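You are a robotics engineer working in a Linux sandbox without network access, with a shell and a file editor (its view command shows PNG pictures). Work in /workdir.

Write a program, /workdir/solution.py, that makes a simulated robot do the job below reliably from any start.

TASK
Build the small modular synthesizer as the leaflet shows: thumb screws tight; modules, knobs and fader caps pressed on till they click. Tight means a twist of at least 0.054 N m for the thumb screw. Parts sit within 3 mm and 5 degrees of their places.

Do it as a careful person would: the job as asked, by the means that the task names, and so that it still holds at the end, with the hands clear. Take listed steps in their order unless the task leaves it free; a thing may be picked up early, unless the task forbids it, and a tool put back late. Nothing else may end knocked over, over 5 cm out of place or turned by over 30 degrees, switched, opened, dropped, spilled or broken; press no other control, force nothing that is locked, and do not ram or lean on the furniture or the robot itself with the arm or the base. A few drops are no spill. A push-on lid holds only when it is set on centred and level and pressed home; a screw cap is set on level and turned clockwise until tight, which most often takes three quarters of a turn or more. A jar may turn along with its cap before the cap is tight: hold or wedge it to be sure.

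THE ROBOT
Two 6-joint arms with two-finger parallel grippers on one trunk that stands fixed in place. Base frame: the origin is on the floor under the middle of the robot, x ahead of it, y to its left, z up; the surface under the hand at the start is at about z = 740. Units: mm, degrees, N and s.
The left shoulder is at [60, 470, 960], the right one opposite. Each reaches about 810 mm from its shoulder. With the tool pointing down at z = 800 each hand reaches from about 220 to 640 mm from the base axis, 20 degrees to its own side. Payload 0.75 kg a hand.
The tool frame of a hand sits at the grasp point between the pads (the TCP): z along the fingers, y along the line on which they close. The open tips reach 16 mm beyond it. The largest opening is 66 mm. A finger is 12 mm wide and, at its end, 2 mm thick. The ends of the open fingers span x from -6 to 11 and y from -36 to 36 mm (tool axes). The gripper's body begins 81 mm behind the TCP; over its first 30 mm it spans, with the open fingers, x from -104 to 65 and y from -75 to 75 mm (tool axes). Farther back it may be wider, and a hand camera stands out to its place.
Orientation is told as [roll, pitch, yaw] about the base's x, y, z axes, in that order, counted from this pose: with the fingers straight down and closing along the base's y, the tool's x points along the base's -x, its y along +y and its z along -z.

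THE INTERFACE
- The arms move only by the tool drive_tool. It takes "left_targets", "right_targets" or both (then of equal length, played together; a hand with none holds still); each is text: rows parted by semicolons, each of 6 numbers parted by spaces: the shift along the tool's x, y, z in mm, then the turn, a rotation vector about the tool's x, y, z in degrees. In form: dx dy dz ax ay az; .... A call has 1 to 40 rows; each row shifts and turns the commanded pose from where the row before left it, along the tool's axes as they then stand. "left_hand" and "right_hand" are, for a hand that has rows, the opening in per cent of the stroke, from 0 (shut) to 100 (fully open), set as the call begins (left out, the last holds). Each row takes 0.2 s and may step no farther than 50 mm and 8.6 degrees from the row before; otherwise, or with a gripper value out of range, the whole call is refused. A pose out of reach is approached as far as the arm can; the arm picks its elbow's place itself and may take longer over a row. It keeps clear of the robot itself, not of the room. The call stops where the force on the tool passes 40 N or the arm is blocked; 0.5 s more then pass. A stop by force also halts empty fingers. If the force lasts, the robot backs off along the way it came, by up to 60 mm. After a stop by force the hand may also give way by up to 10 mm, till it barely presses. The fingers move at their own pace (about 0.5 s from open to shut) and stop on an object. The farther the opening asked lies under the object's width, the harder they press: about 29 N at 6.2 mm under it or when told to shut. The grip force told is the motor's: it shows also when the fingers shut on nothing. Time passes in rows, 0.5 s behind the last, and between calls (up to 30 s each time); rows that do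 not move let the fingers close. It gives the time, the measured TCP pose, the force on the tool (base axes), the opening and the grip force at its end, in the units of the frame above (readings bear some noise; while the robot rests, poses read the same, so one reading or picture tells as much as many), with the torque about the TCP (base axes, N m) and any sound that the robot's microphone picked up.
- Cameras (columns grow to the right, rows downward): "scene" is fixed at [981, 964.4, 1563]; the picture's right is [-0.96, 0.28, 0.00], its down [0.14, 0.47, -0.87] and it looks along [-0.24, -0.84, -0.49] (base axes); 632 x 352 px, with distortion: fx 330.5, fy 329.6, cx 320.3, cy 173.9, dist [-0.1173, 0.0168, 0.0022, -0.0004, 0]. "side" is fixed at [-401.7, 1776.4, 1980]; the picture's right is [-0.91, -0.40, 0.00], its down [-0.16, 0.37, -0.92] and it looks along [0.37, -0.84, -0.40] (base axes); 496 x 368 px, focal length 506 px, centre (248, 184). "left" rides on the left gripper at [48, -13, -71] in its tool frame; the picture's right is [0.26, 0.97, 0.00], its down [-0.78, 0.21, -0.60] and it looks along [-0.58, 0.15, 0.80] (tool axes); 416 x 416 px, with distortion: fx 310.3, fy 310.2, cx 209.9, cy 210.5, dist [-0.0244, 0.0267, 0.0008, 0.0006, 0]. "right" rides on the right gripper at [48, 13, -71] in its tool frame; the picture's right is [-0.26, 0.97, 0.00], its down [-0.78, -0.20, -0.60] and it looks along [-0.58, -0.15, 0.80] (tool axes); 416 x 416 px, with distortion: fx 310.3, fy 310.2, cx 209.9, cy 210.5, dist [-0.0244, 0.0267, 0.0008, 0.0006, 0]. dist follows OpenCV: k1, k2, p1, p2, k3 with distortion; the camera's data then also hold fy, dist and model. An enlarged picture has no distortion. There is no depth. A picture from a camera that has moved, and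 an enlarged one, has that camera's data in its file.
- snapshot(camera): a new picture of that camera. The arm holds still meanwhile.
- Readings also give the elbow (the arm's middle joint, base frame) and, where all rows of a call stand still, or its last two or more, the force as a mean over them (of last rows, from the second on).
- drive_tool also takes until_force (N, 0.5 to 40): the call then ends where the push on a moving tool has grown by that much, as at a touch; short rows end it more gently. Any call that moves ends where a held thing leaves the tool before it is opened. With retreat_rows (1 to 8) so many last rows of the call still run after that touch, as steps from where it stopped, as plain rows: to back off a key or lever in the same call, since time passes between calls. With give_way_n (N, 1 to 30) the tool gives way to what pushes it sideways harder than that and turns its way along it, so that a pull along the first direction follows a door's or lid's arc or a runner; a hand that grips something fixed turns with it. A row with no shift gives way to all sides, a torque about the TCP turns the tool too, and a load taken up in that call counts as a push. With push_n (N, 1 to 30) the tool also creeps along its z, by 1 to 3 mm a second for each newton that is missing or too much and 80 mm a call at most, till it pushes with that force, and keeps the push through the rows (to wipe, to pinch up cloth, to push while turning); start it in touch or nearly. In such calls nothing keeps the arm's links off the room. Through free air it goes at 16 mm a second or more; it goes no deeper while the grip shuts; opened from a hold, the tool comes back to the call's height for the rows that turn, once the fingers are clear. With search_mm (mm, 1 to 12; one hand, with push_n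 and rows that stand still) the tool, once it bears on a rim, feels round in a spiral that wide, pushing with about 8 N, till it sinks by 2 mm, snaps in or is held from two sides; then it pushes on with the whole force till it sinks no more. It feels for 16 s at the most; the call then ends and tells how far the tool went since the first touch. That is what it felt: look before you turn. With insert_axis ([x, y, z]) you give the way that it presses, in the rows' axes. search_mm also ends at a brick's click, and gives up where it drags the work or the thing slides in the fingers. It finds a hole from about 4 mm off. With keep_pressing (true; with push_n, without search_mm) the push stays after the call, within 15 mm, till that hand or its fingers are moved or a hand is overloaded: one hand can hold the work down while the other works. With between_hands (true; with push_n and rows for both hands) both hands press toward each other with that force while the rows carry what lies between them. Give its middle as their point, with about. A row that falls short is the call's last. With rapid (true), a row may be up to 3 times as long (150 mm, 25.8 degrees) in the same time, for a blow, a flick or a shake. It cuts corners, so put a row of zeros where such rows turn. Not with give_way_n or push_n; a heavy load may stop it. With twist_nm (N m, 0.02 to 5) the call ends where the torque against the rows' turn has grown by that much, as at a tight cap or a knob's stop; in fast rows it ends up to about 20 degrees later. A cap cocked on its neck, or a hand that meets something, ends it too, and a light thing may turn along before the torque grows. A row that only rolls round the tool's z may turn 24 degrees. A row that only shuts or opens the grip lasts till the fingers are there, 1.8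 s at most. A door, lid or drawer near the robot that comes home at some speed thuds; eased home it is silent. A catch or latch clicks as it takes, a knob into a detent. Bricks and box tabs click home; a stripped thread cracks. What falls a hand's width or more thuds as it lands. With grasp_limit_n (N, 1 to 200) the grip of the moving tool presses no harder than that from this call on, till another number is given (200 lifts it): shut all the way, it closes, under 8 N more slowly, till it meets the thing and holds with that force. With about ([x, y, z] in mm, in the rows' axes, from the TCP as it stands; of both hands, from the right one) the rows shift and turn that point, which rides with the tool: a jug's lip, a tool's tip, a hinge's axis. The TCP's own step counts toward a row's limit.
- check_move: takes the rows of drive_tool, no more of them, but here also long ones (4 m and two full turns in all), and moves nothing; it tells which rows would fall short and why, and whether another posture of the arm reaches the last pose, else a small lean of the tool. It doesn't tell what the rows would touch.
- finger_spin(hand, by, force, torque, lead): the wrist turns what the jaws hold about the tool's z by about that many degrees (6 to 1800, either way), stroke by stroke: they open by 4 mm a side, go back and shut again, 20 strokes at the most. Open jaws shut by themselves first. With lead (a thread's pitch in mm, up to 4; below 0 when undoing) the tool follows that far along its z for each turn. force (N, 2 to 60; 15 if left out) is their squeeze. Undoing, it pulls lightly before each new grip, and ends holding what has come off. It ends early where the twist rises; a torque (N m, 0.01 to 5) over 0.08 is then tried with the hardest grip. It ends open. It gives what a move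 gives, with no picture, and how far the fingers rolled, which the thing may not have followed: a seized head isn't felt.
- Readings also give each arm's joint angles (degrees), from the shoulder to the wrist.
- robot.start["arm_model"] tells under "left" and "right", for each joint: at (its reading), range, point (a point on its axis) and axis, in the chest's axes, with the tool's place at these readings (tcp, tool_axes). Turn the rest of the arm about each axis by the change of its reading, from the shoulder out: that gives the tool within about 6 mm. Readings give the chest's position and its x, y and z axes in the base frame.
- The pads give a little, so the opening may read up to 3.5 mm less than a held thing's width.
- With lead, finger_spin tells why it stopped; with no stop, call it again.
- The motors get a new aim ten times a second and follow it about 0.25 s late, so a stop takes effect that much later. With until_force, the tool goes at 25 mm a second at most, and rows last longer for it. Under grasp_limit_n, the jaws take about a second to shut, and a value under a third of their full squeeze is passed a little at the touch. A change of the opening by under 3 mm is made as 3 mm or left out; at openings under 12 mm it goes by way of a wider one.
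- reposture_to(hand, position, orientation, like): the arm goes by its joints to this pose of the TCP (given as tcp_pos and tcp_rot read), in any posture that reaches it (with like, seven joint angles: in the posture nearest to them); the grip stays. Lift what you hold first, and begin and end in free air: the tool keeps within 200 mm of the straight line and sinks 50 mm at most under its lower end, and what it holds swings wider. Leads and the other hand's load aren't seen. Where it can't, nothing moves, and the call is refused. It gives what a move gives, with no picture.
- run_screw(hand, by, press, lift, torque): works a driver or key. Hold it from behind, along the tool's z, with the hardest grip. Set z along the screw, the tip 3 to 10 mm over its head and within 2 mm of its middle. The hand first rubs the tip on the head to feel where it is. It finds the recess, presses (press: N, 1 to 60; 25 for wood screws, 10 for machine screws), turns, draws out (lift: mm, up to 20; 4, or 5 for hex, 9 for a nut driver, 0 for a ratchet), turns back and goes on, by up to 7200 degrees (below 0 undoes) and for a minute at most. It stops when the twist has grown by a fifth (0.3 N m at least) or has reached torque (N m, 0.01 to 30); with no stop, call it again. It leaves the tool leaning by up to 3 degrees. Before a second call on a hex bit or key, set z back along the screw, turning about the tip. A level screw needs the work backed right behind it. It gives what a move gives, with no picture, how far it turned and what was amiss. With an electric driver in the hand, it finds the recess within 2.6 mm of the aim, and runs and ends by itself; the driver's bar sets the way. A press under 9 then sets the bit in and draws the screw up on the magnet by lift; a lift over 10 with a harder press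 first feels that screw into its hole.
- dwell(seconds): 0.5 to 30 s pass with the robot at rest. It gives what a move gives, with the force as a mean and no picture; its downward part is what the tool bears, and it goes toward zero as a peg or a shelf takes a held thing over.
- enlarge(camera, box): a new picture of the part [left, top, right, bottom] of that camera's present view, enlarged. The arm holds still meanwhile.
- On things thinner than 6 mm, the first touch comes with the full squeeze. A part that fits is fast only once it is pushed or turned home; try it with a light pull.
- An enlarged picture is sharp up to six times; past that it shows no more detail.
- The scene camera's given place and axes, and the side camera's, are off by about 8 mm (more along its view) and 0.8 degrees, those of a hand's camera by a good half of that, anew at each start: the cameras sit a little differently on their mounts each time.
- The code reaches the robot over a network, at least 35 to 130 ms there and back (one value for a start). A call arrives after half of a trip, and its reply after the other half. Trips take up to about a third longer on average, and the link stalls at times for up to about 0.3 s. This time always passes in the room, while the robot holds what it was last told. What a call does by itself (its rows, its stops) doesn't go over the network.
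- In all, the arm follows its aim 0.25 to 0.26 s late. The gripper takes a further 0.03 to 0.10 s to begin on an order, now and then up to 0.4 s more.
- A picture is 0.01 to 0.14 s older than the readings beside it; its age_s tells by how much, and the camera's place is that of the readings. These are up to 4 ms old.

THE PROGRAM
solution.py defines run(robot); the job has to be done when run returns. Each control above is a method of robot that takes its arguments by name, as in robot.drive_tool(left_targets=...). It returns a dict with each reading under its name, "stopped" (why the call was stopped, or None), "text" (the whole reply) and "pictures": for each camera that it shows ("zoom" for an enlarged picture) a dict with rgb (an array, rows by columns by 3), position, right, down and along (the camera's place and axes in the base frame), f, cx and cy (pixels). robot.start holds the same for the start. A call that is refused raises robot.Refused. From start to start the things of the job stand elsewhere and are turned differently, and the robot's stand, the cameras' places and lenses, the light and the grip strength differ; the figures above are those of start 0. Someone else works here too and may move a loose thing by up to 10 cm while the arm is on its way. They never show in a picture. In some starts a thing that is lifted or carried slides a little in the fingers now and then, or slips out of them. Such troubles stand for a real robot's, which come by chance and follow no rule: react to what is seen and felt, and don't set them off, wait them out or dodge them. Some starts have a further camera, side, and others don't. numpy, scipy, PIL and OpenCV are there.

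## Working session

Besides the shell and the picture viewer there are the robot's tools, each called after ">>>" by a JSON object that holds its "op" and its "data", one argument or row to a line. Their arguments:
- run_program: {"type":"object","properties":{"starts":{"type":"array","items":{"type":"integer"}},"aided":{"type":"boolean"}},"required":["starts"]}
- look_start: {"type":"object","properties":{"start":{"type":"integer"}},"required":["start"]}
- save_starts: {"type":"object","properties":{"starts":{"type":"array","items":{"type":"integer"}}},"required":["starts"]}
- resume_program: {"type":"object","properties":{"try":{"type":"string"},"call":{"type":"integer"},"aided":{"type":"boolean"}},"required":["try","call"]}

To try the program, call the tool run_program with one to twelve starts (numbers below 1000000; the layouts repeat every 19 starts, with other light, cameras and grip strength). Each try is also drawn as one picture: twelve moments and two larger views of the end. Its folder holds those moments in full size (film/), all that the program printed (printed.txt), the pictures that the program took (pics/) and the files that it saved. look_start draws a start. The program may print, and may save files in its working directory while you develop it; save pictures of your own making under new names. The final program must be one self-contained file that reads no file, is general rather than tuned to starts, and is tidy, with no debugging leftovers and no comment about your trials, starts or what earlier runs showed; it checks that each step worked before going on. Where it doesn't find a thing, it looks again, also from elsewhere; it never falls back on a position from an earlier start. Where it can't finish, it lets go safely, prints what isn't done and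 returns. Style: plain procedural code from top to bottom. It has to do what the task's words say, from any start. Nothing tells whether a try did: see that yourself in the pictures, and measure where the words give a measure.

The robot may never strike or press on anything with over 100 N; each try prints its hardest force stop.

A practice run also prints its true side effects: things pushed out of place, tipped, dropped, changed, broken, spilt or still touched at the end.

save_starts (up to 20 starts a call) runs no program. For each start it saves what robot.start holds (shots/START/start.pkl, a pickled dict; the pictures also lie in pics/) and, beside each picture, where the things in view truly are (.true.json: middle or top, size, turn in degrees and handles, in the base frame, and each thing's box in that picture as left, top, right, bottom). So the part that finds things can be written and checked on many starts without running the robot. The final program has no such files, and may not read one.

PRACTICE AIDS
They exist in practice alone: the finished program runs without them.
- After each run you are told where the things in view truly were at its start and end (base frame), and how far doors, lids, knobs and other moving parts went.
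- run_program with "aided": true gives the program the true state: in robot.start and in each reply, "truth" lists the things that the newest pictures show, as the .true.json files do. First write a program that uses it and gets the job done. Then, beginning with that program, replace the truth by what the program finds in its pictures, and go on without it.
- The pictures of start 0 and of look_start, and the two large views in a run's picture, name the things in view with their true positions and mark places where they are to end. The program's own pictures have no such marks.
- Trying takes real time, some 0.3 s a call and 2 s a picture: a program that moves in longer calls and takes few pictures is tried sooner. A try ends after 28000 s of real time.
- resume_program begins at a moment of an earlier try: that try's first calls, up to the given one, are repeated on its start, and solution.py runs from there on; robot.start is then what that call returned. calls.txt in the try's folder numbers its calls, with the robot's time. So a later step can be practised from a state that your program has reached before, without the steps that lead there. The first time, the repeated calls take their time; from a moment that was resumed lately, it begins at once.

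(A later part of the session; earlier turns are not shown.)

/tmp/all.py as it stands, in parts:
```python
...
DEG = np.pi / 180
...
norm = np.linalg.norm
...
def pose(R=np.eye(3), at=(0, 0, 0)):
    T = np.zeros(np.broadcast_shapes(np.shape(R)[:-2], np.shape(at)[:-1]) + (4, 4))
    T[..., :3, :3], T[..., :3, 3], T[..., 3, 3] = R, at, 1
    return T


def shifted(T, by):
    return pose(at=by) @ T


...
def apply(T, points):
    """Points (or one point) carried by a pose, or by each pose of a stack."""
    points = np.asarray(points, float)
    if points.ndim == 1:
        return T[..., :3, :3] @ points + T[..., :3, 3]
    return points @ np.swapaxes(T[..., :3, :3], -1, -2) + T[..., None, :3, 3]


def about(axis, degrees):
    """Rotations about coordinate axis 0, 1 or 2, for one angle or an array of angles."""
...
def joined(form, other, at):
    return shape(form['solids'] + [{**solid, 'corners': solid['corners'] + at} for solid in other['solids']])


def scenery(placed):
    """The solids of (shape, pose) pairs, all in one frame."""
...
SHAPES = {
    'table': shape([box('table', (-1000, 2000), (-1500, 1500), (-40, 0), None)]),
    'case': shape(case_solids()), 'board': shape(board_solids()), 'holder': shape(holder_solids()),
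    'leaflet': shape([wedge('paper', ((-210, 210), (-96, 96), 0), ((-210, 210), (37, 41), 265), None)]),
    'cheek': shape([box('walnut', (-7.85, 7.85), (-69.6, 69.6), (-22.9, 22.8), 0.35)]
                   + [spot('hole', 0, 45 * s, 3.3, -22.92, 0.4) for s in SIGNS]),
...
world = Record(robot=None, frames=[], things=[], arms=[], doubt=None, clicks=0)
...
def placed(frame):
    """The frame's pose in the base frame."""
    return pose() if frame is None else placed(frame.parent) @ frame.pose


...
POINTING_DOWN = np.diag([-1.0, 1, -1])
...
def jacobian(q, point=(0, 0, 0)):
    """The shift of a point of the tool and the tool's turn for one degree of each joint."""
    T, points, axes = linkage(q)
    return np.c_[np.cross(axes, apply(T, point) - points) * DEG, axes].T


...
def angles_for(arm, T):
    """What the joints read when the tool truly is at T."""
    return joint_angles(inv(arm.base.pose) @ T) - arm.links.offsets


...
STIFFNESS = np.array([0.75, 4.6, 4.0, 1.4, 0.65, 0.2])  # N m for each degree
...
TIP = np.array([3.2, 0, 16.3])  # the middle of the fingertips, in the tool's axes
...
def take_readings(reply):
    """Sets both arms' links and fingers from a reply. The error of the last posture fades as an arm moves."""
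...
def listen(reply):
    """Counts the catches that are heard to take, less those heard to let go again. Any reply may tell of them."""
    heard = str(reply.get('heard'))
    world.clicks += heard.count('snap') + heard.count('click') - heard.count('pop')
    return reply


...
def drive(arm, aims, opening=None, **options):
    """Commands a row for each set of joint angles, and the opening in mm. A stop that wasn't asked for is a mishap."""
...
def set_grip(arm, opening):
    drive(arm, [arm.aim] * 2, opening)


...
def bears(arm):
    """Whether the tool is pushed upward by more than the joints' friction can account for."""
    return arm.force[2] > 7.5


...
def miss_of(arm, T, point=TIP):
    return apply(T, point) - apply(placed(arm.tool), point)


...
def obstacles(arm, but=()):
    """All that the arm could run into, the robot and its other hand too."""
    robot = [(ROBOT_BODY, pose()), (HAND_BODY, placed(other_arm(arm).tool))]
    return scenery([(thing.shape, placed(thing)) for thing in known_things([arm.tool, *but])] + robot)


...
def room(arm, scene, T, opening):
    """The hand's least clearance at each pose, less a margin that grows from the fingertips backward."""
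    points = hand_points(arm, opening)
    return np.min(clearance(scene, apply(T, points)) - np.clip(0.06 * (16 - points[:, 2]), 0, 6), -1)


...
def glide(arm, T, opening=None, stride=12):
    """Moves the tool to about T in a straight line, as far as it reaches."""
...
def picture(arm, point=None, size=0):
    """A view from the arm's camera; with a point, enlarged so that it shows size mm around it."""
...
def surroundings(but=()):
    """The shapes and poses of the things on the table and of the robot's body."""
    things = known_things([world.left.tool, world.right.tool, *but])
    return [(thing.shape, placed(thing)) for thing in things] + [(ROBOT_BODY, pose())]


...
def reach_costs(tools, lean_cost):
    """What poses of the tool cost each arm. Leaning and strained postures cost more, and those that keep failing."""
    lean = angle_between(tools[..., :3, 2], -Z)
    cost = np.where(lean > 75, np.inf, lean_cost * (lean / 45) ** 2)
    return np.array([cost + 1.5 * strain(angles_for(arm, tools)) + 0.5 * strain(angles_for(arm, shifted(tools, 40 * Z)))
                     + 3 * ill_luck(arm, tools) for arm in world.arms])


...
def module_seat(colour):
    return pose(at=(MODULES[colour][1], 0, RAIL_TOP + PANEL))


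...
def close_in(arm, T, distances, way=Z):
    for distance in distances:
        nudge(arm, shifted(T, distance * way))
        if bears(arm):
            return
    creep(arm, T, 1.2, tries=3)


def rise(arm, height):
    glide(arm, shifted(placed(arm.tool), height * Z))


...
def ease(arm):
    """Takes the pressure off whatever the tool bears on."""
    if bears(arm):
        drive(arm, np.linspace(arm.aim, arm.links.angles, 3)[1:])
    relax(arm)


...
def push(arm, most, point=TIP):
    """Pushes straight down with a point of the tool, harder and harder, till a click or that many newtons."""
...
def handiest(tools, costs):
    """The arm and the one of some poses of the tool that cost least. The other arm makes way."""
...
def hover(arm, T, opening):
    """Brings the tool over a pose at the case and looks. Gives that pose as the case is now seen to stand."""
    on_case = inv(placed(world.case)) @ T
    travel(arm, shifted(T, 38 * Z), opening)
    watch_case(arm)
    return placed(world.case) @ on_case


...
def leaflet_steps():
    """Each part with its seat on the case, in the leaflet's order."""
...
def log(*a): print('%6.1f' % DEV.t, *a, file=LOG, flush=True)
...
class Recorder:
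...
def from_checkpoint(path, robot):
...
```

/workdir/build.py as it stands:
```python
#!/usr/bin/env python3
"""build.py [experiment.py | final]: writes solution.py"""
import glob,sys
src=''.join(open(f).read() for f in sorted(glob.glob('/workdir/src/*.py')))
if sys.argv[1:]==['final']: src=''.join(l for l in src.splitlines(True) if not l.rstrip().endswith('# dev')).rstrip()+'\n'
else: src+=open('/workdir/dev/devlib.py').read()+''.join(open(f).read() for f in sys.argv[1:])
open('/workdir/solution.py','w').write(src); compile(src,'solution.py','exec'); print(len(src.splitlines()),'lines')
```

```bash
cd /workdir && for f in $(grep -a -l "heard: .*pop" runs/*/log.txt); do echo == $f; grep -a -n -E "heard: .*pop" -A4 -B1 $f | grep -a -E "heard|PECK|LEFT|PRESSED" | cut -c1-200 | head -6; done 2>/dev/null | head -60
```

```text
== runs/026_start28/log.txt
644: 638.8    . l 3 [402.8 106.2 786.3] lag [-0.08  1.35  0.4  -0.06 -0.05 -0.03] F [-1.  1. 17.] w 0.0 24.7 heard: snap, pop
645- 638.8 PRESSED True left [ 0.89 -1.45  0.23] [-0.77  0.94 17.27]
646- 639.8    . l 2 [402.8 106.3 786.4] lag [ 0.    0.02 -0.02 -0.03 -0.04  0.  ] F [-4.  5.  4.] w 0.0 25.2 heard: snap
== runs/031_start83/log.txt
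789: 812.2    . l 3 [300.8  29.6 786.5] lag [-0.16  1.78  0.7   0.14 -0.41  0.11] F [-3.  6. 24.] w 0.0 17.3 heard: snap, pop
790- 812.2 PRESSED True left [ 0.14 -0.65 -0.55] [-3.18  5.67 23.78]
791- 813.3    . l 2 [300.7  29.6 786.5] lag [ 0.02 -0.03  0.04 -0.01 -0.05  0.01] F [-3.  4.  5.] w 0.0 17.8 heard: snap
== runs/032_start110/log.txt
2199:2177.2    . r 2 [ 332.3 -210.9  796.6] lag [-0.09  0.33 -0.27  0.16 -0.21 -0.5 ] F [-0. -1.  8.] w 11.7 33.0 heard: pop
2201-2177.2 PECK screw [0. 0. 0.] [ 0.16 -0.55  4.47  0.02  0.28 -0.29] [-0. -1.  8.]
== runs/041_start134/log.txt
1876:1863.7    . r 2 [320.5 -35.5 790.7] lag [-0.15  0.82  0.   -0.07  0.19 -0.13] F [-4. -5. 16.] w 11.8 25.2 heard: pop
1878-1863.7 PECK screw [0. 0. 0.] [-2.67  0.95  2.06  0.42  1.04  0.03] [-4. -5. 16.]
```

```bash
cd /workdir && cat src/80_hands.py; cat src/20_parts.py | sed -n 1,80p
```

```text
# ---------------------------------------------------------------- handling a thing

MOUTHS = {'cheek': 18, 'module': 12, 'screw': 10, 'knob': 12.5, 'cap': 12.5}  # how far over its seat a part first meets it
SEARCH = [np.zeros(3)] * 3 + [reach * about(2, 140 * k)[:, 0] * [1.7, 0.7, 0] for k, reach in enumerate(np.linspace(1.2, 2.6, 8))]
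PINCH_PLAY = np.array([0.6, 0.25, 0.6, 1.5, 3, 1.5])  # how a thing may shift between the fingers


def watch(arm, thing, point=None):
    """Updates the model from a picture taken where the arm is, a close one of a small thing or of a point.
    Tells whether the thing may be where it is thought to be."""
    view = picture(arm, placed(thing)[:3, 3] if extent(thing) < 30 else point, 90)
    observe(view)
    for doubted in poorly_seen([world.case] + [thing] * (thing is not world.case), 0.66):
        if not (doubted is arm.holds and doubted.family == 'cheek'):  # too little of a held cheek shows
            refit(view, doubted)
    log_watch(arm, thing, view)  # dev
    return not thing.missed


def watch_case(arm, point=None):
    loosen(world.case, leeway(world.case, 1.5))
    if not watch(arm, world.case, point):
        raise Mishap('the case has moved')


def close_in(arm, T, distances, way=Z):
    for distance in distances:
        nudge(arm, shifted(T, distance * way))
        if bears(arm):
            return
    creep(arm, T, 1.2, tries=3)


def rise(arm, height):
    glide(arm, shifted(placed(arm.tool), height * Z))


def pick_up(thing, carry):
    """Grasps and lifts a thing as planned. Gives False, with nothing touched, if the plan has to be made anew."""
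    arm, way = carry.arm, way_out(carry.tool)
    thing.pose = before = min(thing.pose @ twins(thing.family), key=lambda T: norm(step_between(T @ carry.grasp, carry.tool)[3:]))
    park(other_arm(arm))
    travel(arm, shifted(carry.tool, 45 * way), carry.opening)
    loosen(thing, leeway(thing, 1) * [1, 1, 0.3, 0.3, 0.3, 1])
    thing.known = watch(arm, thing)
    moved = step_between(before, placed(thing)) * (1 if extent(thing) > 30 else [1, 1, 1, 0, 0, 1])
    if not thing.known or norm(moved * [1, 1, 1, 0.5, 0.5, 0.5]) > 6:
        return False
    T = nudged(before, moved) @ inv(before) @ carry.tool
    close_in(arm, shifted(T, 15 * way), (15, 4, 0), way)
    close_in(arm, T, (7, 0), way)
    if miss_of(arm, T)[2] > -3:
        set_grip(arm, 0)
    log('GRIP', thing.name, arm.width, carry.width, miss_of(arm, T))  # dev
    if not -4 < arm.width - carry.width < (2.5 if extent(thing) > 30 else 0.7):
        thing.known = False
        raise Mishap(f'the grasp of the {thing.name} failed')
    pinch = inv(placed(arm.tool)) @ placed(thing) @ carry.grasp @ pose(at=TIP)
    squared = nudged(pinch, np.r_[-Y * pinch[1, 3], np.cross(pinch[:3, 1], Y) / DEG])
    arm.holds, thing.lay, thing.width, thing.seat = thing, placed(thing), carry.width, None
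    thing.turns = thing.presses = 0
    put(thing, placed(arm.tool) @ squared @ inv(carry.grasp @ pose(at=TIP)), PINCH_PLAY, arm.tool)
    watch(arm, thing)
    rise(arm, 40)
    return True


def check_hold(arm, play=1.0):
    loosen(arm.holds, play * PINCH_PLAY)
    return watch(arm, arm.holds)


def ease(arm):
    """Takes the pressure off whatever the tool bears on."""
    if bears(arm):
        drive(arm, np.linspace(arm.aim, arm.links.angles, 3)[1:])
    relax(arm)


def let_go(arm, opening):
    ease(arm)
    thing, arm.holds = arm.holds, None
    put(thing, placed(thing), leeway(thing, 1.5))
    set_grip(arm, opening)
    rise(arm, max(45, apply(placed(thing), thing.shape['corners'])[..., 2].max() + 18 - apply(placed(arm.tool), TIP)[2]))


def lower(arm, T):
    """Brings the held thing to a pose from above, till it bears on what is under it."""
    thing = arm.holds
    travel(arm, shifted(T @ inv(thing.pose), 25 * Z))
    check_hold(arm)
    for height in (12, *np.arange(4, -12, -2.5)):
        nudge(arm, shifted(T @ inv(thing.pose), height * Z))
        if bears(arm):
            break
    log('LAID', step_between(T, placed(thing)))  # dev


def tool_for(arm, parent, seat, offset):
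    """The tool's pose that has the held thing at an offset from its seat on a parent."""
    return placed(parent) @ shifted(seat, offset) @ inv(arm.holds.pose)


def off_seat(thing, parent, seat):
    return step_between(seat, inv(placed(parent)) @ placed(thing))


def peck(arm, parent, seat, offset):
    """Lowers the held thing toward its seat till it bears on something. Tells whether it is felt and seen to have gone in."""
    thing, mouth = arm.holds, MOUTHS[arm.holds.family]
    point, inside = apply(thing.pose, -10 * Z), 9 if thing.family == 'cheek' else mouth - 3.7
    creep(arm, tool_for(arm, parent, seat, offset + (mouth + 3) * Z), 0.7, point, 5)
    height = off_seat(thing, parent, seat)[2]
    while not bears(arm) and height > -8:
        height = min(height, off_seat(thing, parent, seat)[2] + 1) - (2 if height > mouth - 4 else 3.5)
        nudge(arm, tool_for(arm, parent, seat, offset + height * Z), point)
        log('      rel', off_seat(thing, parent, seat))  # dev
    log('PECK', thing.name, offset, off_seat(thing, parent, seat), arm.force.round())  # dev
    if clicked() or not -6.5 < off_seat(thing, parent, seat)[2] < inside:
        return clicked()
    return check_hold(arm) and off_seat(thing, parent, seat)[2] < inside + 1 and angle_between(placed(thing)[:3, 2], Z) < 14


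def insert(arm, parent, seat):
    """Brings the held thing over its seat and pecks at that, farther and farther around, and most of all along the
    fingers' faces, where the camera judges worst. Tells whether it went in. A cheek comes down clear of the case first."""
    family, doubts = arm.holds.family, 0
    mouth, outward = MOUTHS[family] * Z, 7 * np.sign(seat[0, 3]) * X * (family == 'cheek')
    for _ in range(3):
        travel(arm, tool_for(arm, parent, seat, mouth + 32 * Z + outward))
        loosen(parent, leeway(parent, 1))
        check_hold(arm)
        if not parent.missed:
            break
        find_moved()
    facing = about(2, heading((inv(placed(parent)) @ placed(arm.tool))[:3, 1]) + 90)
    for offset in SEARCH:
        T = tool_for(arm, parent, seat, mouth / 2)
        if strain(angles_for(arm, T), 1.5) == np.inf or room(arm, obstacles(arm), T, arm.width) < -4:
            break
        for height, share in ((22, 1), (13, 1), (7, 0.5)) if family == 'cheek' else ((11, 0),):
            nudge(arm, tool_for(arm, parent, seat, mouth + height * Z + share * outward))
        loosen(parent, leeway(parent, 0.5))
        doubts += not check_hold(arm, 0.6) or parent.missed
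        if doubts > 2:
            break
        if angle_between(placed(arm.holds)[:3, 2], Z) < 12 and peck(arm, parent, seat, facing @ offset):
            return True
        nudge(arm, shifted(placed(arm.tool), 7 * Z))
    return False


def in_rack(T):
    return cdist([apply(T, -8.5 * Z)], apply(placed(named('board')[0]), RACK_HOLES)).min() < 6


def set_down(arm, T, opening):
    """Leaves the held thing at a pose for the time being; a screw may go into a hole of the rack."""
    thing, board = arm.holds, named('board')[0]
    if not in_rack(T):
        lower(arm, T)
    elif not insert(arm, board, inv(placed(board)) @ T):
        raise Mishap("the screw doesn't go into the rack")
    let_go(arm, opening)
    thing.known = watch(arm, thing)


def lay_aside(arm):
    """Lays the held thing on a free part of the table: the way up that it lay, or else as it hangs from the upright hand."""
    thing, scene = arm.holds, scenery(surroundings([world.table]))
    turns = about(2, ANY)[:, None] @ np.array([thing.lay[:3, :3], POINTING_DOWN @ thing.pose[:3, :3]])
    poses, outside = np.array([pose(turns, spot) for spot in free_spots(scene, extent(thing))]), skin(thing.shape['corners'], 25)
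    poses[..., 2, 3] += TABLE_TOP - apply(poses, outside)[..., 2].min(-1)
    gaps = np.minimum(clearance(scene, apply(poses, outside), 30), apply(poses, outside)[..., 0] - world.edge).min(-1)
    costs = reach_costs(poses @ inv(thing.pose), 2)[world.arms.index(arm)] + [0, 1.3] + (np.maximum(25 - gaps, 0) / 8) ** 2
    set_down(arm, poses.reshape(-1, 4, 4)[costs.argmin()], arm.width + 13)
    thing.known = False


def push(arm, most, point=TIP):
    """Pushes straight down with a point of the tool, harder and harder, till a click or that many newtons."""
    for _ in range(14):
        if clicked() or arm.force[2] > most or norm(arm.force) > most + 3:
            break
        effect = jacobian(arm.links.angles + arm.links.offsets, point)
        drive(arm, [arm.aim - 3.5 * effect[2] / (1000 * DEG * STIFFNESS)] * 3)


def handiest(tools, costs):
    """The arm and the one of some poses of the tool that cost least. The other arm makes way."""
    side, k = np.unravel_index(costs.argmin(), costs.shape)
    if costs[side, k] == np.inf:
        raise Mishap('no arm reaches the place')
    park(world.arms[1 - side])
    return world.arms[side], tools[k]


def hover(arm, T, opening):
    """Brings the tool over a pose at the case and looks. Gives that pose as the case is now seen to stand."""
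    on_case = inv(placed(world.case)) @ T
    travel(arm, shifted(T, 38 * Z), opening)
    watch_case(arm)
    return placed(world.case) @ on_case


def press(point, most):
    """Presses on a point of the case with the shut fingertips of the arm that reaches it best. Tells how far over it they ended."""
    R = about(2, np.arange(0, 360, 15))[:, None] @ about(0, np.arange(-30, 31, 10)) @ POINTING_DOWN
    tools = placed(world.case) @ pose(R.reshape(-1, 3, 3), point) @ pose(at=-TIP)
    costs = reach_costs(tools, 12) + [np.nan_to_num(norm(angles_for(arm, tools) - arm.links.angles, axis=1)) / 200 for arm in world.arms]
    costs += np.maximum(3 - room(world.left, scenery(surroundings()), shifted(tools, 4 * Z), 0), 0)
    arm, T = handiest(tools, costs)
    T = hover(arm, T, 0)
    close_in(arm, T, (18, 8, 3, *range(0, -10, -2)))
    if miss_of(arm, T)[2] < 2.2:  # else there is nothing to press on
        push(arm, most)
    log('PRESSED', clicked(), arm.name, miss_of(arm, T), arm.force)  # dev
    height = -miss_of(arm, T)[2]
    ease(arm)
    rise(arm, 40)
    return height


def way_into_the_open(scene, points, length, bearings):
    """The level shift of a length that gains some points the most room without running them into anything or off the table."""
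    ways = length * about(2, bearings)[:, :, 0]
    gaps = clearance(scene, points + ways[:, None, None] * np.reshape((0.25, 0.5, 0.9, 1.4), (4, 1, 1)), 12)
    ends = points.mean(0) + ways
    costs = -np.sqrt(gaps.clip(0)).mean((1, 2)) - 0.2 * gaps.min(2).clip(-4, 0).mean(1) + (ends[:, 0] < world.edge + length)
    return ways[np.argmin(costs + norm(ends - nearest_arm(points[0]).shoulder[:3, 3], axis=1).clip(540) / 150)]


def drag_clear(thing):
    """Draws a thing that lies too close to others into the open, with the fingertips pressing on its top.
    A round one is rolled."""
    T, scene = placed(thing), scenery(surroundings([thing]))
    points = apply(T, thing.shape['marks'][:, :3])
    top, turned = np.array([*T[:2, 3], points[:, 2].max()]), heading(T[:3, 2] if abs(T[2, 2]) < 0.7 else T[:3, 1])
    rolls = thing.family in ('screw', 'knob') and abs(T[2, 2]) < 0.7
    length, bearings = (13, (turned + 90, turned - 90)) if rolls else (13 + extent(thing) / 2, FINE)
    way = way_into_the_open(scene, points[points[:, 2] > points[:, 2].min() + 3], length, bearings)
    R = about(2, (turned, turned + 180))[:, None] @ about(1, (-20, 0, 20)) @ POINTING_DOWN
    tools = pose(R.reshape(-1, 3, 3), top) @ pose(at=-TIP)
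    arm, tool = handiest(tools, reach_costs(tools, 6) + np.maximum(3 - room(world.left, scene, shifted(tools, 4 * Z), 8), 0))
    travel(arm, shifted(tool, 40 * Z), 25)
    watch(arm, thing)
    set_grip(arm, 8)
    close_in(arm, shifted(tool, (placed(thing) - T)[:3, 3]), (22, 10, 4, 4, *range(2, -6, -2)))
    log('DRAG', where(thing), way, miss_of(arm, tool), arm.force)  # dev
    thing.known, end = False, angles_for(arm, shifted(placed(arm.tool), way))
    for share in (1, 0.7, 0.7):  # the soft joints have to be aimed beyond the end
        drive(arm, np.linspace(arm.aim, arm.aim + share * np.nan_to_num(end - arm.links.angles), 7)[1:])
    ease(arm)
    rise(arm, 45)


def roll(arm, angle, step=23.5, **options):
    """Turns the wrist alone."""
    return drive(arm, np.linspace(arm.aim, [*arm.aim[:5], angle], int(abs(angle - arm.aim[5]) / step) + 2)[1:], **options)


def stroke(arm, screw, head, slowly):
    """Grips a screw's head and turns it by up to nearly a turn. Tells whether it stopped the wrist or rolled out of the grip."""
    roll(arm, -160)
    put(screw, placed(screw), (0.3, 0.3, 1, 0.5, 0.5, 0), world.case)
    watch_case(arm, placed(screw)[:3, 3])
    axis = np.array([2.6 if slowly else 1.2, 0, TIP[2]])
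    level = about(2, heading(-placed(arm.tool)[:3, 0])) @ POINTING_DOWN
    creep(arm, pose(level, apply(placed(world.case), head)) @ pose(at=-axis), 0.8, axis, 4)
    set_grip(arm, 6.5)
    if arm.width < 9.5:
        screw.known = False
        raise Mishap('the screw is not between the fingers')
    reply = roll(arm, -5, 4, twist_nm=0.07) if slowly else roll(arm, 160, twist_nm=0.05)
    screw.turns += (arm.links.angles[5] + 160) / 360
    resisted = 'torque' in (reply['stopped'] or '') or arm.width < 9.5
    log('STROKE', arm.name, arm.links.angles[5].round(), int(resisted), arm.width, off_seat(screw, world.case, screw.seat))  # dev
    set_grip(arm, 24)
    return resisted


def tighten(screw):
    """Turns a screw in. Once it resists, two slow strokes have to meet 0.07 N m. Tells whether they did with the screw down,
    which is felt if it has made too few turns for that."""
    head = apply(screw.seat, -2 * Z)
    tools = pose(about(2, np.arange(0, 360, 10)) @ POINTING_DOWN, apply(placed(world.case), head) + TIP * Z)
    costs = reach_costs(tools, 0) + [np.nan_to_num(abs(angles_for(arm, tools)[:, 5] + 140)) / 100 + norm(miss_of(arm, tools[0])) / 1500
                                     for arm in world.arms]
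    (arm, T), stops = handiest(tools, costs), 0
    close_in(arm, hover(arm, T, 26), (18, 8))
    for _ in range(16):
        stops = stops + 1 if stroke(arm, screw, head, stops > 0) else stops * (screw.turns > 5.5)
        if stops == 3:
            break
    rise(arm, 40)
    return stops == 3 and (screw.turns > 5.5 or press(apply(screw.seat, 5.5 * Z), 8) < 2)


def drag_case(goal):
    """Slides the case to a goal, with a hand on each cheek."""
    case, grasps, holds = world.case, grasps_of('cheek'), []
    cheeks = sorted(named('cheek'), key=lambda cheek: cheek.seat[0, 3])
    park(world.right)
    for side, (arm, cheek) in enumerate(zip(world.arms, cheeks)):
        here, there = (station(cheek, T @ cheek.seat, grasps, 4) for T in (placed(case), goal))
        costs = here.costs[side] + there.costs[side] + 99 * (apply(grasps.poses, TIP)[:, 2] < 14)
        if costs.min() > 99:
            raise Mishap('the case is out of reach')
        close_in(arm, hover(arm, shifted(here.tools[np.unravel_index(costs.argmin(), costs.shape)], 3 * Z), 27), (22, 10, 0))
        set_grip(arm, 0)
        if arm.width < 12:
            raise Mishap('the grasp of the case failed')
        holds.append(inv(placed(case)) @ placed(arm.tool))
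    for T in [*case_way(goal), goal]:
        left, right = (np.linspace(arm.aim, angles_for(arm, T @ hold) + 0.7 * (arm.aim - arm.links.angles), 6)[1:]
                       for arm, hold in zip(world.arms, holds))
        rows, world.right.aim = rows_of(world.right, right), right[-1]
        put(case, T, leeway(case, 8))
        drive(world.left, left, right_targets='; '.join(rows))
        log('   drag', [miss_of(arm, T @ hold) for arm, hold in zip(world.arms, holds)], world.right.force)  # dev
    for arm in world.arms:
        drive(arm, [arm.links.angles])
        set_grip(arm, 22)
        rise(arm, 45)
    look(world.left, goal[:3, 3], 300)


# ---------------------------------------------------------------- the things

TABLE_TOP, NEAREST = 740.0, 195.0  # nearer than that, the robot's own body is in the way
RAIL_TOP, PANEL, SHAFT_TOP, SCREW_Y = 44.0, 2.4, 15.0, -57.0
MODULES = {  # width, place along the case, places of the shafts; in the leaflet's order
    'red': (60, -98, (20, -14)), 'blue': (46, -44, (20, -14)), 'yellow': (50, 5, (20,)),
    'green': (46, 54, (22, -14)), 'white': (50, 103, (4,)),
}
RACK_HOLES = [(-5, y, 21) for y in (-72, -36, 0, 36, 72)]
SIGNS = (-1, 1)


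def spot(paint, x, y, radius, z, blur=0.15):
    return rod(paint, x, y, radius, (z, z + 0.02), blur)


def case_solids():
    solids = [box('black', (-149, 149), (-70, 70), (0, 8), 0.5), box('pcb', (-125, 125), (-7, 43), (8, 22), 0.4)]
    for s in SIGNS:
        solids += [box('rail', (-132.3, 132.3), (50 * s, 70 * s), (RAIL_TOP - 0.02, RAIL_TOP)),
                   box('mirror', (-132.3, 132.3), (50 * s, 70 * s), (32, RAIL_TOP - 0.02), None),
                   box('black', (-132.3, 132.3), (50 * s, 70 * s), (8, 32), None),
                   box('black', (128 * s, 132.3 * s), (-50, 50), (8, RAIL_TOP - 0.1), None)]
        solids += [rod('beech', 141 * s, 45 * t, 2.9, (8, 24.6), 0.4) for t in SIGNS]
    for _, x, _ in MODULES.values():
        solids += [spot('hole', x, SCREW_Y, 1.8, RAIL_TOP), box('white', span(x, 31.2), span(20.1, 17.2), (22, 30.2), 0.25),
                   box('mirror', span(x, 24), span(20.1, 10), (30.2, 30.22), 0.25)]
    return solids


def board_solids():
    solids = [box('board', (-144.7, 144.7), (-99.7, 99.7), (0, 9), 0.4), box('walnut', (-17, 7), (-95, 95), (9, 21))]
    solids += [spot('hole', x, y, 2, z) for x, y, z in RACK_HOLES]
    return solids + [box('beech', (x + 9 * s, x + 15 * s), (35 * t, 55 * t), (9, 18.8), 0.4)
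                     for x in (58, 118) for s in SIGNS for t in SIGNS]


def holder_solids():
    return [box('holder', (-164.5, 164.5), (-69.6, 69.6), (0, 7.5), 0.7)] + [
        box('holder', (-164.5, 164.5), (52 * s, 66 * s), (7.5, 33.6), 0.5) for s in SIGNS]


def module_solids(colour):
    width, _, shafts = MODULES[colour]
    solids = [box(colour, span(0, width + 0.3), (-64, 64), (-PANEL, 0)), spot('hole', 0, SCREW_Y, 2.4, 0, 0.4),
              box('black', (-13.4, 13.4), (47.8, 58.2), (0, 17.4), 0.5),
              box('black', span(0, width - 8), (-46, 46), (-14, -PANEL), None),
              box('black', (-11.5, 11.5), (15.5, 24.5), (-24, -14), None)]
    for s in SIGNS:
        solids += [spot('rail', 13 * s, -38, 4, 2.3, 0.25), spot('hole', 13 * s, -38, 1.45, 2.32, 0.25)]
    if colour == 'white':  # its black lettering
        solids.append(box('paper', (-17, 17), (37, 47.8), (0, 0.02), None))
    return solids + [rod('steel', 0, y, 2.4, (2, SHAFT_TOP), 0.8) for y in shafts]


def knob_solids(colour):
    return [rod('black', 0, 0, 8.7, (-8, 7.4), 0.4), rod(colour, 0, 0, 7.9, (7.6, 8.05)), spot('hole', 0, 0, 3, -8.02, None)]


def finger_solids(s):
    return [wedge('finger', ((-20.5, 18.6), (5.25 * s, 25.2 * s), -36), ((-1.8, 8.2), (0.1 * s, 2.2 * s), 16.3), 0.1),
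            wedge('finger', ((-30, 27), (8 * s, 42 * s), -81), ((-20.5, 18.6), (5.25 * s, 25.2 * s), -36), None),
            box('finger', (0, 27), (7 * s, 40 * s), (-81, -43), None)]


SHAPES = {
    'table': shape([box('table', (-1000, 2000), (-1500, 1500), (-40, 0), None)]),
    'case': shape(case_solids()), 'board': shape(board_solids()), 'holder': shape(holder_solids()),
    'leaflet': shape([wedge('paper', ((-210, 210), (-96, 96), 0), ((-210, 210), (37, 41), 265), None)]),
    'cheek': shape([box('walnut', (-7.85, 7.85), (-69.6, 69.6), (-22.9, 22.8), 0.35)]
                   + [spot('hole', 0, 45 * s, 3.3, -22.92, 0.4) for s in SIGNS]),
    'screw': shape([rod('steel', 0, 0, 6.8, (-5.5, 5), 0.35), rod('steel', 0, 0, 4, (-8.5, -5.5), 0.35),
                    rod('steel', 0, 0, 1.6, (-18, -8.5), 0.35), spot('rail', 0, 0, 6.2, 5.48, 0.4)]),
    'cap': shape([box('green', (-6, 6), (-9, 9), (-8, 5.8), 0.35), box('green', (-5.5, 5.5), (-8.5, 8.5), (5.8, 7.8), 0.5),
                  box('white', (-0.9, 0.9), (-8.4, 8.4), (7.8, 8), 0.2), box('hole', (-3, 3), (-3, 3), (-8.02, -8), 0.3)]),
    **{colour + ' module': shape(module_solids(colour)) for colour in MODULES},
    **{colour + ' knob': shape(knob_solids(colour)) for colour in MODULES if colour != 'green'},
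    **{f'{s} finger': shape(finger_solids(s)) for s in SIGNS},
}
```

```bash
cd /workdir && for p in "026_start28 644" "031_start83 789" "032_start110 2199"; do set -- $p; echo == $1; head -$2 runs/$1/log.txt | grep -a STEP | tail -1; done; sed -n '2190,2206p' runs/032_start110/log.txt | cut -c1-180; tail -n +2199 runs/032_start110/log.txt | grep -a -E "heard|STEP" | head -8 | cut -c1-180
```

```text
== 026_start28
 601.2 STEP 5 green module
== 031_start83
 770.5 STEP 5 green module
== 032_start110
2102.4 STEP 11 screw
2172.2    . r 2 [ 332.6 -210.8  806.5] lag [ 0.02  0.26  0.37  0.05 -0.53  0.09] F [2. 3. 2.] w 11.7 33.0
2173.2    . r 2 [ 333.  -210.6  805.3] lag [0.03 0.48 0.02 0.07 0.01 0.28] F [0. 0. 4.] w 11.7 33.4
2173.2       rel [-0.02  0.15 13.19  0.01  0.43  0.15]
2174.2    . r 2 [ 332.5 -211.1  802.6] lag [ 0.03  0.45 -0.21  0.06  0.08  0.15] F [2. 1. 4.] w 11.7 33.1
2174.2       rel [ 0.38 -0.41 10.52 -0.02  0.41  0.05]
2175.2    . r 2 [ 332.5 -211.1  801. ] lag [ 0.01  0.39 -0.22  0.07 -0.23  0.11] F [ 2. -0.  4.] w 11.7 33.3
2175.2       rel [ 0.37 -0.43  8.85 -0.03  0.39  0.1 ]
2176.2    . r 2 [ 332.7 -211.1  798.1] lag [-0.03  0.28 -0.28  0.23  0.   -0.32] F [-0.  0.  4.] w 11.7 33.4
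2176.2       rel [ 0.42 -0.17  5.94  0.07  0.32 -0.28]
2177.2    . r 2 [ 332.3 -210.9  796.6] lag [-0.09  0.33 -0.27  0.16 -0.21 -0.5 ] F [-0. -1.  8.] w 11.7 33.0 heard: pop
2177.2       rel [ 0.16 -0.55  4.47  0.02  0.28 -0.29]
2177.2 PECK screw [0. 0. 0.] [ 0.16 -0.55  4.47  0.02  0.28 -0.29] [-0. -1.  8.]
2177.2 view 338 watch 1_finger:0.50 -1_finger:0.00 1_finger:0.50 case:0.89 screw:0.83
2177.2        screw [ 333.3 -209.9  799.5] yaw 40.6 tilt 0.6 in tool [-1.17 -0.03 -2.73] [-0.03 -0.01 -1.  ]
2178.6    . r 2 [ 332.5 -210.8  796.9] lag [ 0.    0.07 -0.1   0.03  0.12  0.09] F [3. 3. 5.] w 11.7 33.1 heard: snap
2180.6    . r 2 [ 332.2 -210.5  796.9] lag [-0.01  0.07 -0.1  -0.07  0.08  0.31] F [1. 2. 0.] w 20.8 0.0
2182.2    . r 5 [ 330.2 -212.   843.2] lag [-0.12 -1.03 -0.75  0.16 -0.28 -0.45] F [-0.  1. -6.] w 20.8 0.0
2177.2    . r 2 [ 332.3 -210.9  796.6] lag [-0.09  0.33 -0.27  0.16 -0.21 -0.5 ] F [-0. -1.  8.] w 11.7 33.0 heard: pop
2178.6    . r 2 [ 332.5 -210.8  796.9] lag [ 0.    0.07 -0.1   0.03  0.12  0.09] F [3. 3. 5.] w 11.7 33.1 heard: snap
2301.7 STEP 12 red knob
2351.8    . r 3 [368.7  -2.8 805.5] lag [ 0.19  1.87  0.56 -0.19  0.02 -0.17] F [-3. -5. 19.] w 0.0 22.9 heard: snap
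2354.6 STEP 13 red knob
2386.9    . r 3 [335.4  -6.6 792.7] lag [ 0.01  1.13  0.35 -0.01 -0.46  0.11] F [-3. -5. 17.] w 16.6 32.9 heard: snap
2391.1 STEP 14 blue knob
2438.7    . r 3 [377.1 -55.6 805.7] lag [ 0.23  2.05  0.83 -0.24  0.13  0.17] F [-1. -2. 18.] w 0.0 26.2 heard: snap
```

```bash
cd /workdir && cat > dev/t134b.py <<'EOF'
def setup134(robot):
    from_checkpoint('/workdir/dev/t134.pkl', Recorder(robot)); take_readings(robot.start)
    steps = leaflet_steps(); world.case.shape = SHAPES['case']
    for t in world.things:
        if t.seat is not None and norm(t.seat[:3, 3] - steps[11][1][:3, 3]) < 1: t.seat = steps[11][1]
        elif t.seat is not None: world.case.shape = joined(world.case.shape, t.shape, t.seat[:3, 3])
    return steps
def tell(arm):
    r = listen(world.robot.snapshot(camera='scene'))
    log('TRUTH', r.get('heard'), [(t['name'][:8], np.round(t['centre'], 2).tolist(), round(t['yaw'], 2), round(t['tilt'], 2)) for t in r.get('truth', []) if t['name'][:6] in ('output', 'mixer ', 'small ')])
def run(robot):
    import traceback
    try:
        steps = setup134(robot); arm = world.right; tell(arm)
        point = apply(module_seat('white'), (0, 4, 7))
        tools = pose(about(2, np.arange(0, 360, 15)) @ POINTING_DOWN, apply(placed(world.case), point) + TIP * Z)
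        costs = reach_costs(tools, 0) + [np.nan_to_num(norm(angles_for(a, tools) - a.links.angles, axis=1)) / 200 for a in world.arms]
        costs += np.maximum(3 - room(world.left, scenery(surroundings()), shifted(tools, 4 * Z), 16), 0)
        arm, T = handiest(tools, costs)
        T = hover(arm, T, 16)
        close_in(arm, T, (18, 8, 3, 0))
        set_grip(arm, 0); log('GRIP', arm.width); tell(arm)
        for k in range(6):
            glide(arm, shifted(T, (k + 1) * 3 * Z)); tell(arm)
        picture(arm)
        for k in range(5, -2, -1):
            glide(arm, shifted(T, k * 3 * Z)); tell(arm)
            if bears(arm): break
        push(arm, 25); tell(arm); ease(arm); set_grip(arm, 16); rise(arm, 40); tell(arm)
        log('END clicks', world.clicks)
    except Exception: log('CRASH', traceback.format_exc()); raise
EOF
python3 build.py dev/t134b.py
```

```text
2300 lines
```

>>> {"op": "resume_program", "data": {
  "try": "041_start134",
  "call": 1390,
  "aided": true
}}

```text
start 134: the program crashed; ended at 1882 s after 18 calls; force stops 1, the hardest at 40 N; side effects: skiff output is still touched; picture: runs/044_start134/film.png
truly, at the start (base frame, mm): small synthesizer case middle [474.0, 35.0, 762.0], turned -78.0 degrees; walnut cheek middle [538.0, -255.0, 772.0], turned 0.0 degrees; walnut cheek middle [694.0, -315.0, 763.0], turned -9.0 degrees; oscillator module middle [429.0, 310.0, 773.0], turned 0.0 degrees; filter module middle [562.0, 310.0, 773.0], turned 0.0 degrees; envelope module middle [626.0, 310.0, 773.0], turned 0.0 degrees; mixer module middle [360.0, 310.0, 773.0], turned 0.0 degrees; output module middle [498.0, 310.0, 773.0], turned 0.0 degrees; thumb screw middle [511.0, -299.0, 756.0],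 turned 99.0 degrees; thumb screw middle [475.0, -219.0, 763.0], turned -90.0 degrees; thumb screw middle [475.0, -255.0, 763.0], turned -90.0 degrees; thumb screw middle [475.0, -291.0, 763.0], turned -90.0 degrees; thumb screw middle [509.0, -201.0, 756.0], turned -77.0 degrees; red topped knob middle [365.0, -230.0, 757.0], turned -90.0 degrees; red topped knob middle [443.0, -271.0, 757.0], turned -56.0 degrees; blue topped knob middle [589.0, -368.0, 748.0], turned 15.0 degrees
truly, at the end (base frame, mm): small synthesizer case middle [368.0, 58.0, 763.0], turned -93.0 degrees; walnut cheek middle [361.0, -82.0, 773.0], turned -93.0 degrees; walnut cheek middle [374.0, 199.0, 771.0], turned 87.0 degrees; oscillator module middle [372.0, 156.0, 783.0], turned -93.0 degrees; filter module middle [370.0, 102.0, 784.0], turned -92.0 degrees; envelope module middle [367.0, 53.0, 784.0], turned -92.0 degrees; mixer module middle [365.0, 5.0, 784.0], turned -92.0 degrees; output module middle [363.0, -44.0, 785.0], turned -92.0 degrees; thumb screw middle [306.0, -41.0, 794.0], turned -145.0 degrees; thumb screw middle [315.0, 159.0, 789.0], turned -125.0 degrees; thumb screw middle [313.0, 105.0, 789.0], turned -154.0 degrees; thumb screw middle [310.0, 56.0, 789.0], turned -145.0 degrees; thumb screw middle [308.0, 7.0, 790.0], turned 140.0 degrees; red topped knob middle [360.0, -231.0, 757.0], turned -90.0 degrees; red topped knob middle [438.0, -273.0, 757.0], turned -57.0 degrees; blue topped knob middle [589.0, -368.0, 748.0], turned 15.0 degrees
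Traceback (most recent call last):
  File "solution.py", line 2293, in run
    glide(arm, shifted(T, (k + 1) * 3 * Z)); tell(arm)
    ~~~~~^^^^^^^^^^^^^^^^^^^^^^^^^^^^^^^^^^
  File "solution.py", line 973, in glide
    return follow(arm, [q for q in corners if q[2] > 15] or [arm.links.angles], opening, stride)
  File "solution.py", line 834, in follow
    reply = drive(arm, spaced([arm.aim, *aims], stride), opening)
  File "solution.py", line 806, in drive
    raise Mishap(reply['stopped'])
<run_path>.Mishap: stopped in row 2 (right hand): the force on the tool passed its limit at 40 N (the readings are from after the stop); the commanded pose is now the measured one
```

```bash
cd /workdir && grep -a -E "TRUTH|GRIP|   \. " runs/044_start134/log.txt | cut -c1-260
```

```text
   0.0 TRUTH None [('small sy', [369.0, 60.0, 762.0], -92.0, 0), ('mixer mo', [367.0, 7.0, 783.0], -92.0, 0), ('output m', [366.0, -42.0, 783.0], -91.0, 0)]
1869.9    . r 2 [382.7 -45.9 833.5] lag [ 0.5   0.67  0.05 -0.12 -0.16  0.65] F [ -7. -11.  -0.] w 15.8 0.1
1871.5    . r 3 [377.5 -42.7 814.8] lag [-0.08  0.55  0.41 -0.03 -0.29 -0.23] F [-1. -0.  3.] w 15.8 0.0
1872.7    . r 3 [377.7 -44.9 800.9] lag [-0.06  0.07  0.37 -0.18 -0.34 -0.01] F [2. 2. 3.] w 15.8 0.0
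1873.7    . r 2 [376.7 -45.6 793.3] lag [-0.1   0.09 -0.08 -0.13 -0.05  0.05] F [-2. -5.  3.] w 15.8 0.1
1874.8    . r 2 [378.3 -44.  792.9] lag [-0.05  0.25 -0.13 -0.26  0.15  0.01] F [4. 4. 2.] w 15.8 0.1
1876.0    . r 2 [377.7 -43.5 792.9] lag [-0.12  0.24 -0.13 -0.07 -0.11  0.01] F [3. 4. 4.] w 5.1 25.0
1876.0 GRIP 5.1
1876.0 TRUTH None [('small sy', [369.0, 60.0, 762.0], -92.0, 0), ('mixer mo', [367.0, 6.0, 783.0], -91.0, 0), ('output m', [366.0, -42.0, 783.0], -91.0, 0)]
1877.0    . r 1 [377.7 -43.8 792.8] lag [-0.04  0.43 -0.67  0.15  0.78  0.05] F [-6. -7. -0.] w 5.0 25.1
1877.0 TRUTH None [('small sy', [369.0, 60.0, 762.0], -92.0, 0), ('mixer mo', [367.0, 6.0, 783.0], -91.0, 0), ('output m', [366.0, -42.0, 783.0], -91.0, 0)]
1878.2    . r 2 [372.5 -44.5 795.8] lag [-0.65 -1.91 -0.19  0.08 -0.75 -0.24] F [ -5.  -4. -11.] w 5.0 25.2
1878.2 TRUTH None [('small sy', [366.0, 59.0, 763.0], -93.0, 1), ('mixer mo', [363.0, 6.0, 785.0], -93.0, 1), ('output m', [361.0, -43.0, 785.0], -92.0, 1)]
1879.2    . r 1 [374.1 -44.9 795.9] lag [-0.48 -2.19  0.31 -0.09 -0.59 -0.04] F [ 10.  16. -16.] w 5.0 25.5
1879.2 TRUTH None [('small sy', [367.0, 59.0, 764.0], -93.0, 1), ('mixer mo', [365.0, 5.0, 785.0], -92.0, 1), ('output m', [362.0, -43.0, 786.0], -92.0, 1)]
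1880.3    . r 2 [374.9 -45.  796.4] lag [-0.4  -2.38 -0.   -0.11  0.05  0.14] F [ 13.  22. -22.] w 5.0 25.1
1880.3 TRUTH None [('small sy', [368.0, 59.0, 764.0], -93.0, 1), ('mixer mo', [365.0, 5.0, 786.0], -92.0, 1), ('output m', [363.0, -43.0, 786.0], -92.0, 1)]
1881.5    . r 2 [374.8 -45.4 794.9] lag [-0.39 -2.73 -0.58 -0.11  0.78  0.15] F [ 1.  2. -6.] w 5.0 25.0 stopped in row 2 (right hand): the force on the tool passed its limit at 40 N (the readings are from after the stop); the commanded pose is now the measure
```

```bash
cd /workdir && python3 - <<'EOF'
s=open('dev/t134b.py').read()
a=s.index("        steps = setup134"); b=s.index("        log('END clicks'")
s=s[:a]+"""        steps = setup134(robot); arm = world.right
        point = apply(module_seat('white'), (0, 4, 7))
        tools = pose(about(2, np.arange(0, 360, 15)) @ POINTING_DOWN, apply(placed(world.case), point) + TIP * Z)
        costs = reach_costs(tools, 0)[1] + np.nan_to_num(norm(angles_for(arm, tools) - arm.links.angles, axis=1)) / 200
        costs += np.maximum(3 - room(world.left, scenery(surroundings()), shifted(tools, 4 * Z), 16), 0)
        T = hover(arm, tools[costs.argmin()], 16)
        close_in(arm, T, (18, 8, 3, 0))
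        set_grip(arm, 0); log('GRIP', arm.width)
        L = world.left
        R = about(2, np.arange(0, 360, 15))[:, None] @ about(0, np.arange(-30, 31, 10)) @ POINTING_DOWN
        tools = placed(world.case) @ pose(R.reshape(-1, 3, 3), apply(module_seat('blue'), (0, 3, 0))) @ pose(at=-TIP)
        costs = reach_costs(tools, 4)[0] + np.maximum(3 - room(L, obstacles(L), shifted(tools, 4 * Z), 0), 0)
        log('left cost', costs.min())
        TL = hover(L, tools[costs.argmin()], 0)
        close_in(L, TL, (18, 8, 3, *range(0, -10, -2))); push(L, 25); tell(arm)
        for k in range(12):
            effect = jacobian(arm.links.angles + arm.links.offsets, TIP)
            drive(arm, [arm.aim + 3.5 * effect[2] / (1000 * DEG * STIFFNESS)] * 3); tell(arm)
            if norm(arm.force) > 33 or miss_of(arm, T)[2] < -9: break
"""+s[b:]
open('dev/t134b.py','w').write(s)
EOF
python3 build.py dev/t134b.py
```

```text
2303 lines
```

>>> {"op": "resume_program", "data": {
  "try": "041_start134",
  "call": 1390,
  "aided": true
}}

```text
start 134: the program ran to its end; ended at 1908 s after 44 calls; force stops 0; side effects: skiff filter is still touched; skiff output is still touched; picture: runs/045_start134/film.png
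truly, at the start (base frame, mm): small synthesizer case middle [474.0, 35.0, 762.0], turned -78.0 degrees; walnut cheek middle [538.0, -255.0, 772.0], turned 0.0 degrees; walnut cheek middle [694.0, -315.0, 763.0], turned -9.0 degrees; oscillator module middle [429.0, 310.0, 773.0], turned 0.0 degrees; filter module middle [562.0, 310.0, 773.0], turned 0.0 degrees; envelope module middle [626.0, 310.0, 773.0], turned 0.0 degrees; mixer module middle [360.0, 310.0, 773.0], turned 0.0 degrees; output module middle [498.0, 310.0, 773.0], turned 0.0 degrees; thumb screw middle [511.0, -299.0, 756.0], turned 99.0 degrees; thumb screw middle [475.0, -219.0, 763.0], turned -90.0 degrees; thumb screw middle [475.0, -255.0, 763.0], turned -90.0 degrees; thumb screw middle [475.0, -291.0, 763.0], turned -90.0 degrees; thumb screw middle [509.0, -201.0, 756.0], turned -77.0 degrees; red topped knob middle [365.0, -230.0, 757.0], turned -90.0 degrees; red topped knob middle [443.0, -271.0, 757.0], turned -56.0 degrees; blue topped knob middle [589.0, -368.0, 748.0], turned 15.0 degrees
truly, at the end (base frame, mm): small synthesizer case middle [369.0, 60.0, 762.0], turned -92.0 degrees; walnut cheek middle [365.0, -80.0, 771.0], turned -92.0 degrees; walnut cheek middle [374.0, 200.0, 771.0], turned 88.0 degrees; oscillator module middle [373.0, 158.0, 783.0], turned -92.0 degrees; filter module middle [371.0, 104.0, 783.0], turned -92.0 degrees; envelope module middle [369.0, 55.0, 783.0], turned -91.0 degrees; mixer module middle [368.0, 6.0, 783.0], turned -91.0 degrees; output module middle [366.0, -42.0, 783.0], turned -91.0 degrees; thumb screw middle [309.0, -40.0, 793.0], turned -144.0 degrees; thumb screw middle [316.0, 160.0, 788.0], turned -125.0 degrees; thumb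 screw middle [314.0, 106.0, 788.0], turned -153.0 degrees; thumb screw middle [312.0, 57.0, 788.0], turned -144.0 degrees; thumb screw middle [311.0, 8.0, 788.0], turned 141.0 degrees; red topped knob middle [360.0, -231.0, 757.0], turned -90.0 degrees; red topped knob middle [438.0, -273.0, 757.0], turned -57.0 degrees; blue topped knob middle [589.0, -368.0, 748.0], turned 15.0 degrees
```

```bash
cd /workdir && grep -a -E "TRUTH|GRIP|cost|   \. " runs/045_start134/log.txt | cut -c1-230 | tail -28
```

```text
1888.4    . l 3 [385.1 105.4 786.5] lag [-0.04  1.72  0.37  0.1   0.31  0.17] F [ 2. -3. 22.] w 0.0 18.4
1889.6    . l 3 [385.1 105.5 786.4] lag [-0.05  2.13  0.52  0.1   0.39  0.17] F [ 4. -5. 25.] w 0.0 19.0
1890.9    . l 3 [385.2 105.6 786.6] lag [-0.04  2.54  0.71  0.05  0.38  0.18] F [ 1. -1. 28.] w 0.0 18.3
1890.9 TRUTH None [('small sy', [369.0, 60.0, 762.0], -92.0, 0), ('mixer mo', [367.0, 6.0, 783.0], -91.0, 0), ('output m', [366.0, -42.0, 783.0], -91.0, 0)]
1892.2    . r 3 [377.5 -44.2 792.3] lag [-0.24 -0.14 -0.14 -0.05 -0.09 -0.08] F [-2. -2.  1.] w 5.1 24.5
1892.2 TRUTH None [('small sy', [369.0, 60.0, 762.0], -92.0, 0), ('mixer mo', [367.0, 6.0, 783.0], -91.0, 0), ('output m', [366.0, -42.0, 783.0], -91.0, 0)]
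1893.6    . r 3 [377.6 -44.  792.4] lag [-0.25 -0.5  -0.42 -0.04  0.01 -0.08] F [5. 6. 3.] w 5.1 25.2
1893.6 TRUTH None [('small sy', [369.0, 60.0, 762.0], -92.0, 0), ('mixer mo', [367.0, 6.0, 783.0], -91.0, 0), ('output m', [366.0, -42.0, 783.0], -91.0, 0)]
1895.0    . r 3 [377.6 -44.1 792.4] lag [-0.25 -0.9  -0.67  0.03  0.   -0.1 ] F [ 4.  5. -2.] w 5.1 24.9
1895.0 TRUTH None [('small sy', [369.0, 60.0, 762.0], -92.0, 0), ('mixer mo', [367.0, 6.0, 783.0], -91.0, 0), ('output m', [366.0, -42.0, 783.0], -91.0, 0)]
1896.4    . r 3 [377.6 -44.2 792.5] lag [-0.25 -1.26 -0.95  0.04  0.03 -0.09] F [-0.  0. -8.] w 5.1 24.9
1896.4 TRUTH None [('small sy', [369.0, 60.0, 762.0], -92.0, 0), ('mixer mo', [367.0, 6.0, 783.0], -91.0, 0), ('output m', [366.0, -42.0, 783.0], -91.0, 0)]
1897.8    . r 3 [377.6 -44.3 792.5] lag [-0.19 -1.64 -1.2  -0.12  0.03  0.02] F [ -2.  -2. -13.] w 5.1 25.2
1897.8 TRUTH None [('small sy', [369.0, 60.0, 762.0], -92.0, 0), ('mixer mo', [367.0, 6.0, 783.0], -91.0, 0), ('output m', [366.0, -42.0, 783.0], -91.0, 0)]
1899.1    . r 3 [377.4 -44.2 793.2] lag [-0.24 -2.04 -1.28 -0.02 -0.21  0.02] F [ -6.  -8. -16.] w 5.1 25.2
1899.1 TRUTH None [('small sy', [369.0, 60.0, 762.0], -92.0, 0), ('mixer mo', [367.0, 6.0, 783.0], -91.0, 0), ('output m', [366.0, -42.0, 783.0], -91.0, 0)]
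1900.5    . r 3 [377.4 -44.1 793.4] lag [-0.2  -2.43 -1.48 -0.11 -0.27  0.11] F [ -1.  -1. -16.] w 5.1 25.3
1900.5 TRUTH None [('small sy', [369.0, 60.0, 762.0], -92.0, 0), ('mixer mo', [367.0, 6.0, 783.0], -91.0, 0), ('output m', [366.0, -42.0, 783.0], -91.0, 0)]
1901.9    . r 3 [377.4 -44.  793.8] lag [-0.18 -2.78 -1.73 -0.19 -0.26  0.14] F [  1.   1. -17.] w 5.1 24.8
1901.9 TRUTH None [('small sy', [369.0, 60.0, 762.0], -92.0, 0), ('mixer mo', [367.0, 6.0, 783.0], -91.0, 0), ('output m', [366.0, -42.0, 783.0], -91.0, 0)]
1903.3    . r 3 [377.8 -43.8 794.7] lag [-0.25 -3.18 -1.76  0.09 -0.46 -0.01] F [ -3.  -4. -20.] w 5.1 24.6
1903.3 TRUTH None [('small sy', [369.0, 60.0, 762.0], -92.0, 0), ('mixer mo', [367.0, 6.0, 783.0], -91.0, 0), ('output m', [366.0, -42.0, 783.0], -91.0, 0)]
1904.6    . r 3 [378.  -43.6 795.2] lag [-0.25 -3.54 -1.97  0.1  -0.44 -0.01] F [  4.   4. -20.] w 5.1 24.9
1904.6 TRUTH None [('small sy', [369.0, 60.0, 762.0], -92.0, 0), ('mixer mo', [367.0, 6.0, 783.0], -91.0, 0), ('output m', [366.0, -42.0, 783.0], -91.0, 0)]
1906.0    . r 3 [378.1 -43.7 795.7] lag [-0.24 -3.88 -2.2   0.12 -0.49 -0.  ] F [  2.   2. -22.] w 5.1 25.1
1906.0 TRUTH None [('small sy', [369.0, 60.0, 762.0], -92.0, 0), ('mixer mo', [367.0, 6.0, 783.0], -91.0, 0), ('output m', [366.0, -42.0, 783.0], -91.0, 0)]
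1907.4    . r 3 [378.8 -43.2 796.8] lag [-0.21 -4.24 -2.28  0.13 -0.57  0.01] F [  0.  -0. -23.] w 5.1 25.0
1907.4 TRUTH None [('small sy', [369.0, 60.0, 762.0], -92.0, 0), ('mixer mo', [368.0, 6.0, 783.0], -91.0, 0), ('output m', [366.0, -42.0, 783.0], -91.0, 0)]
```

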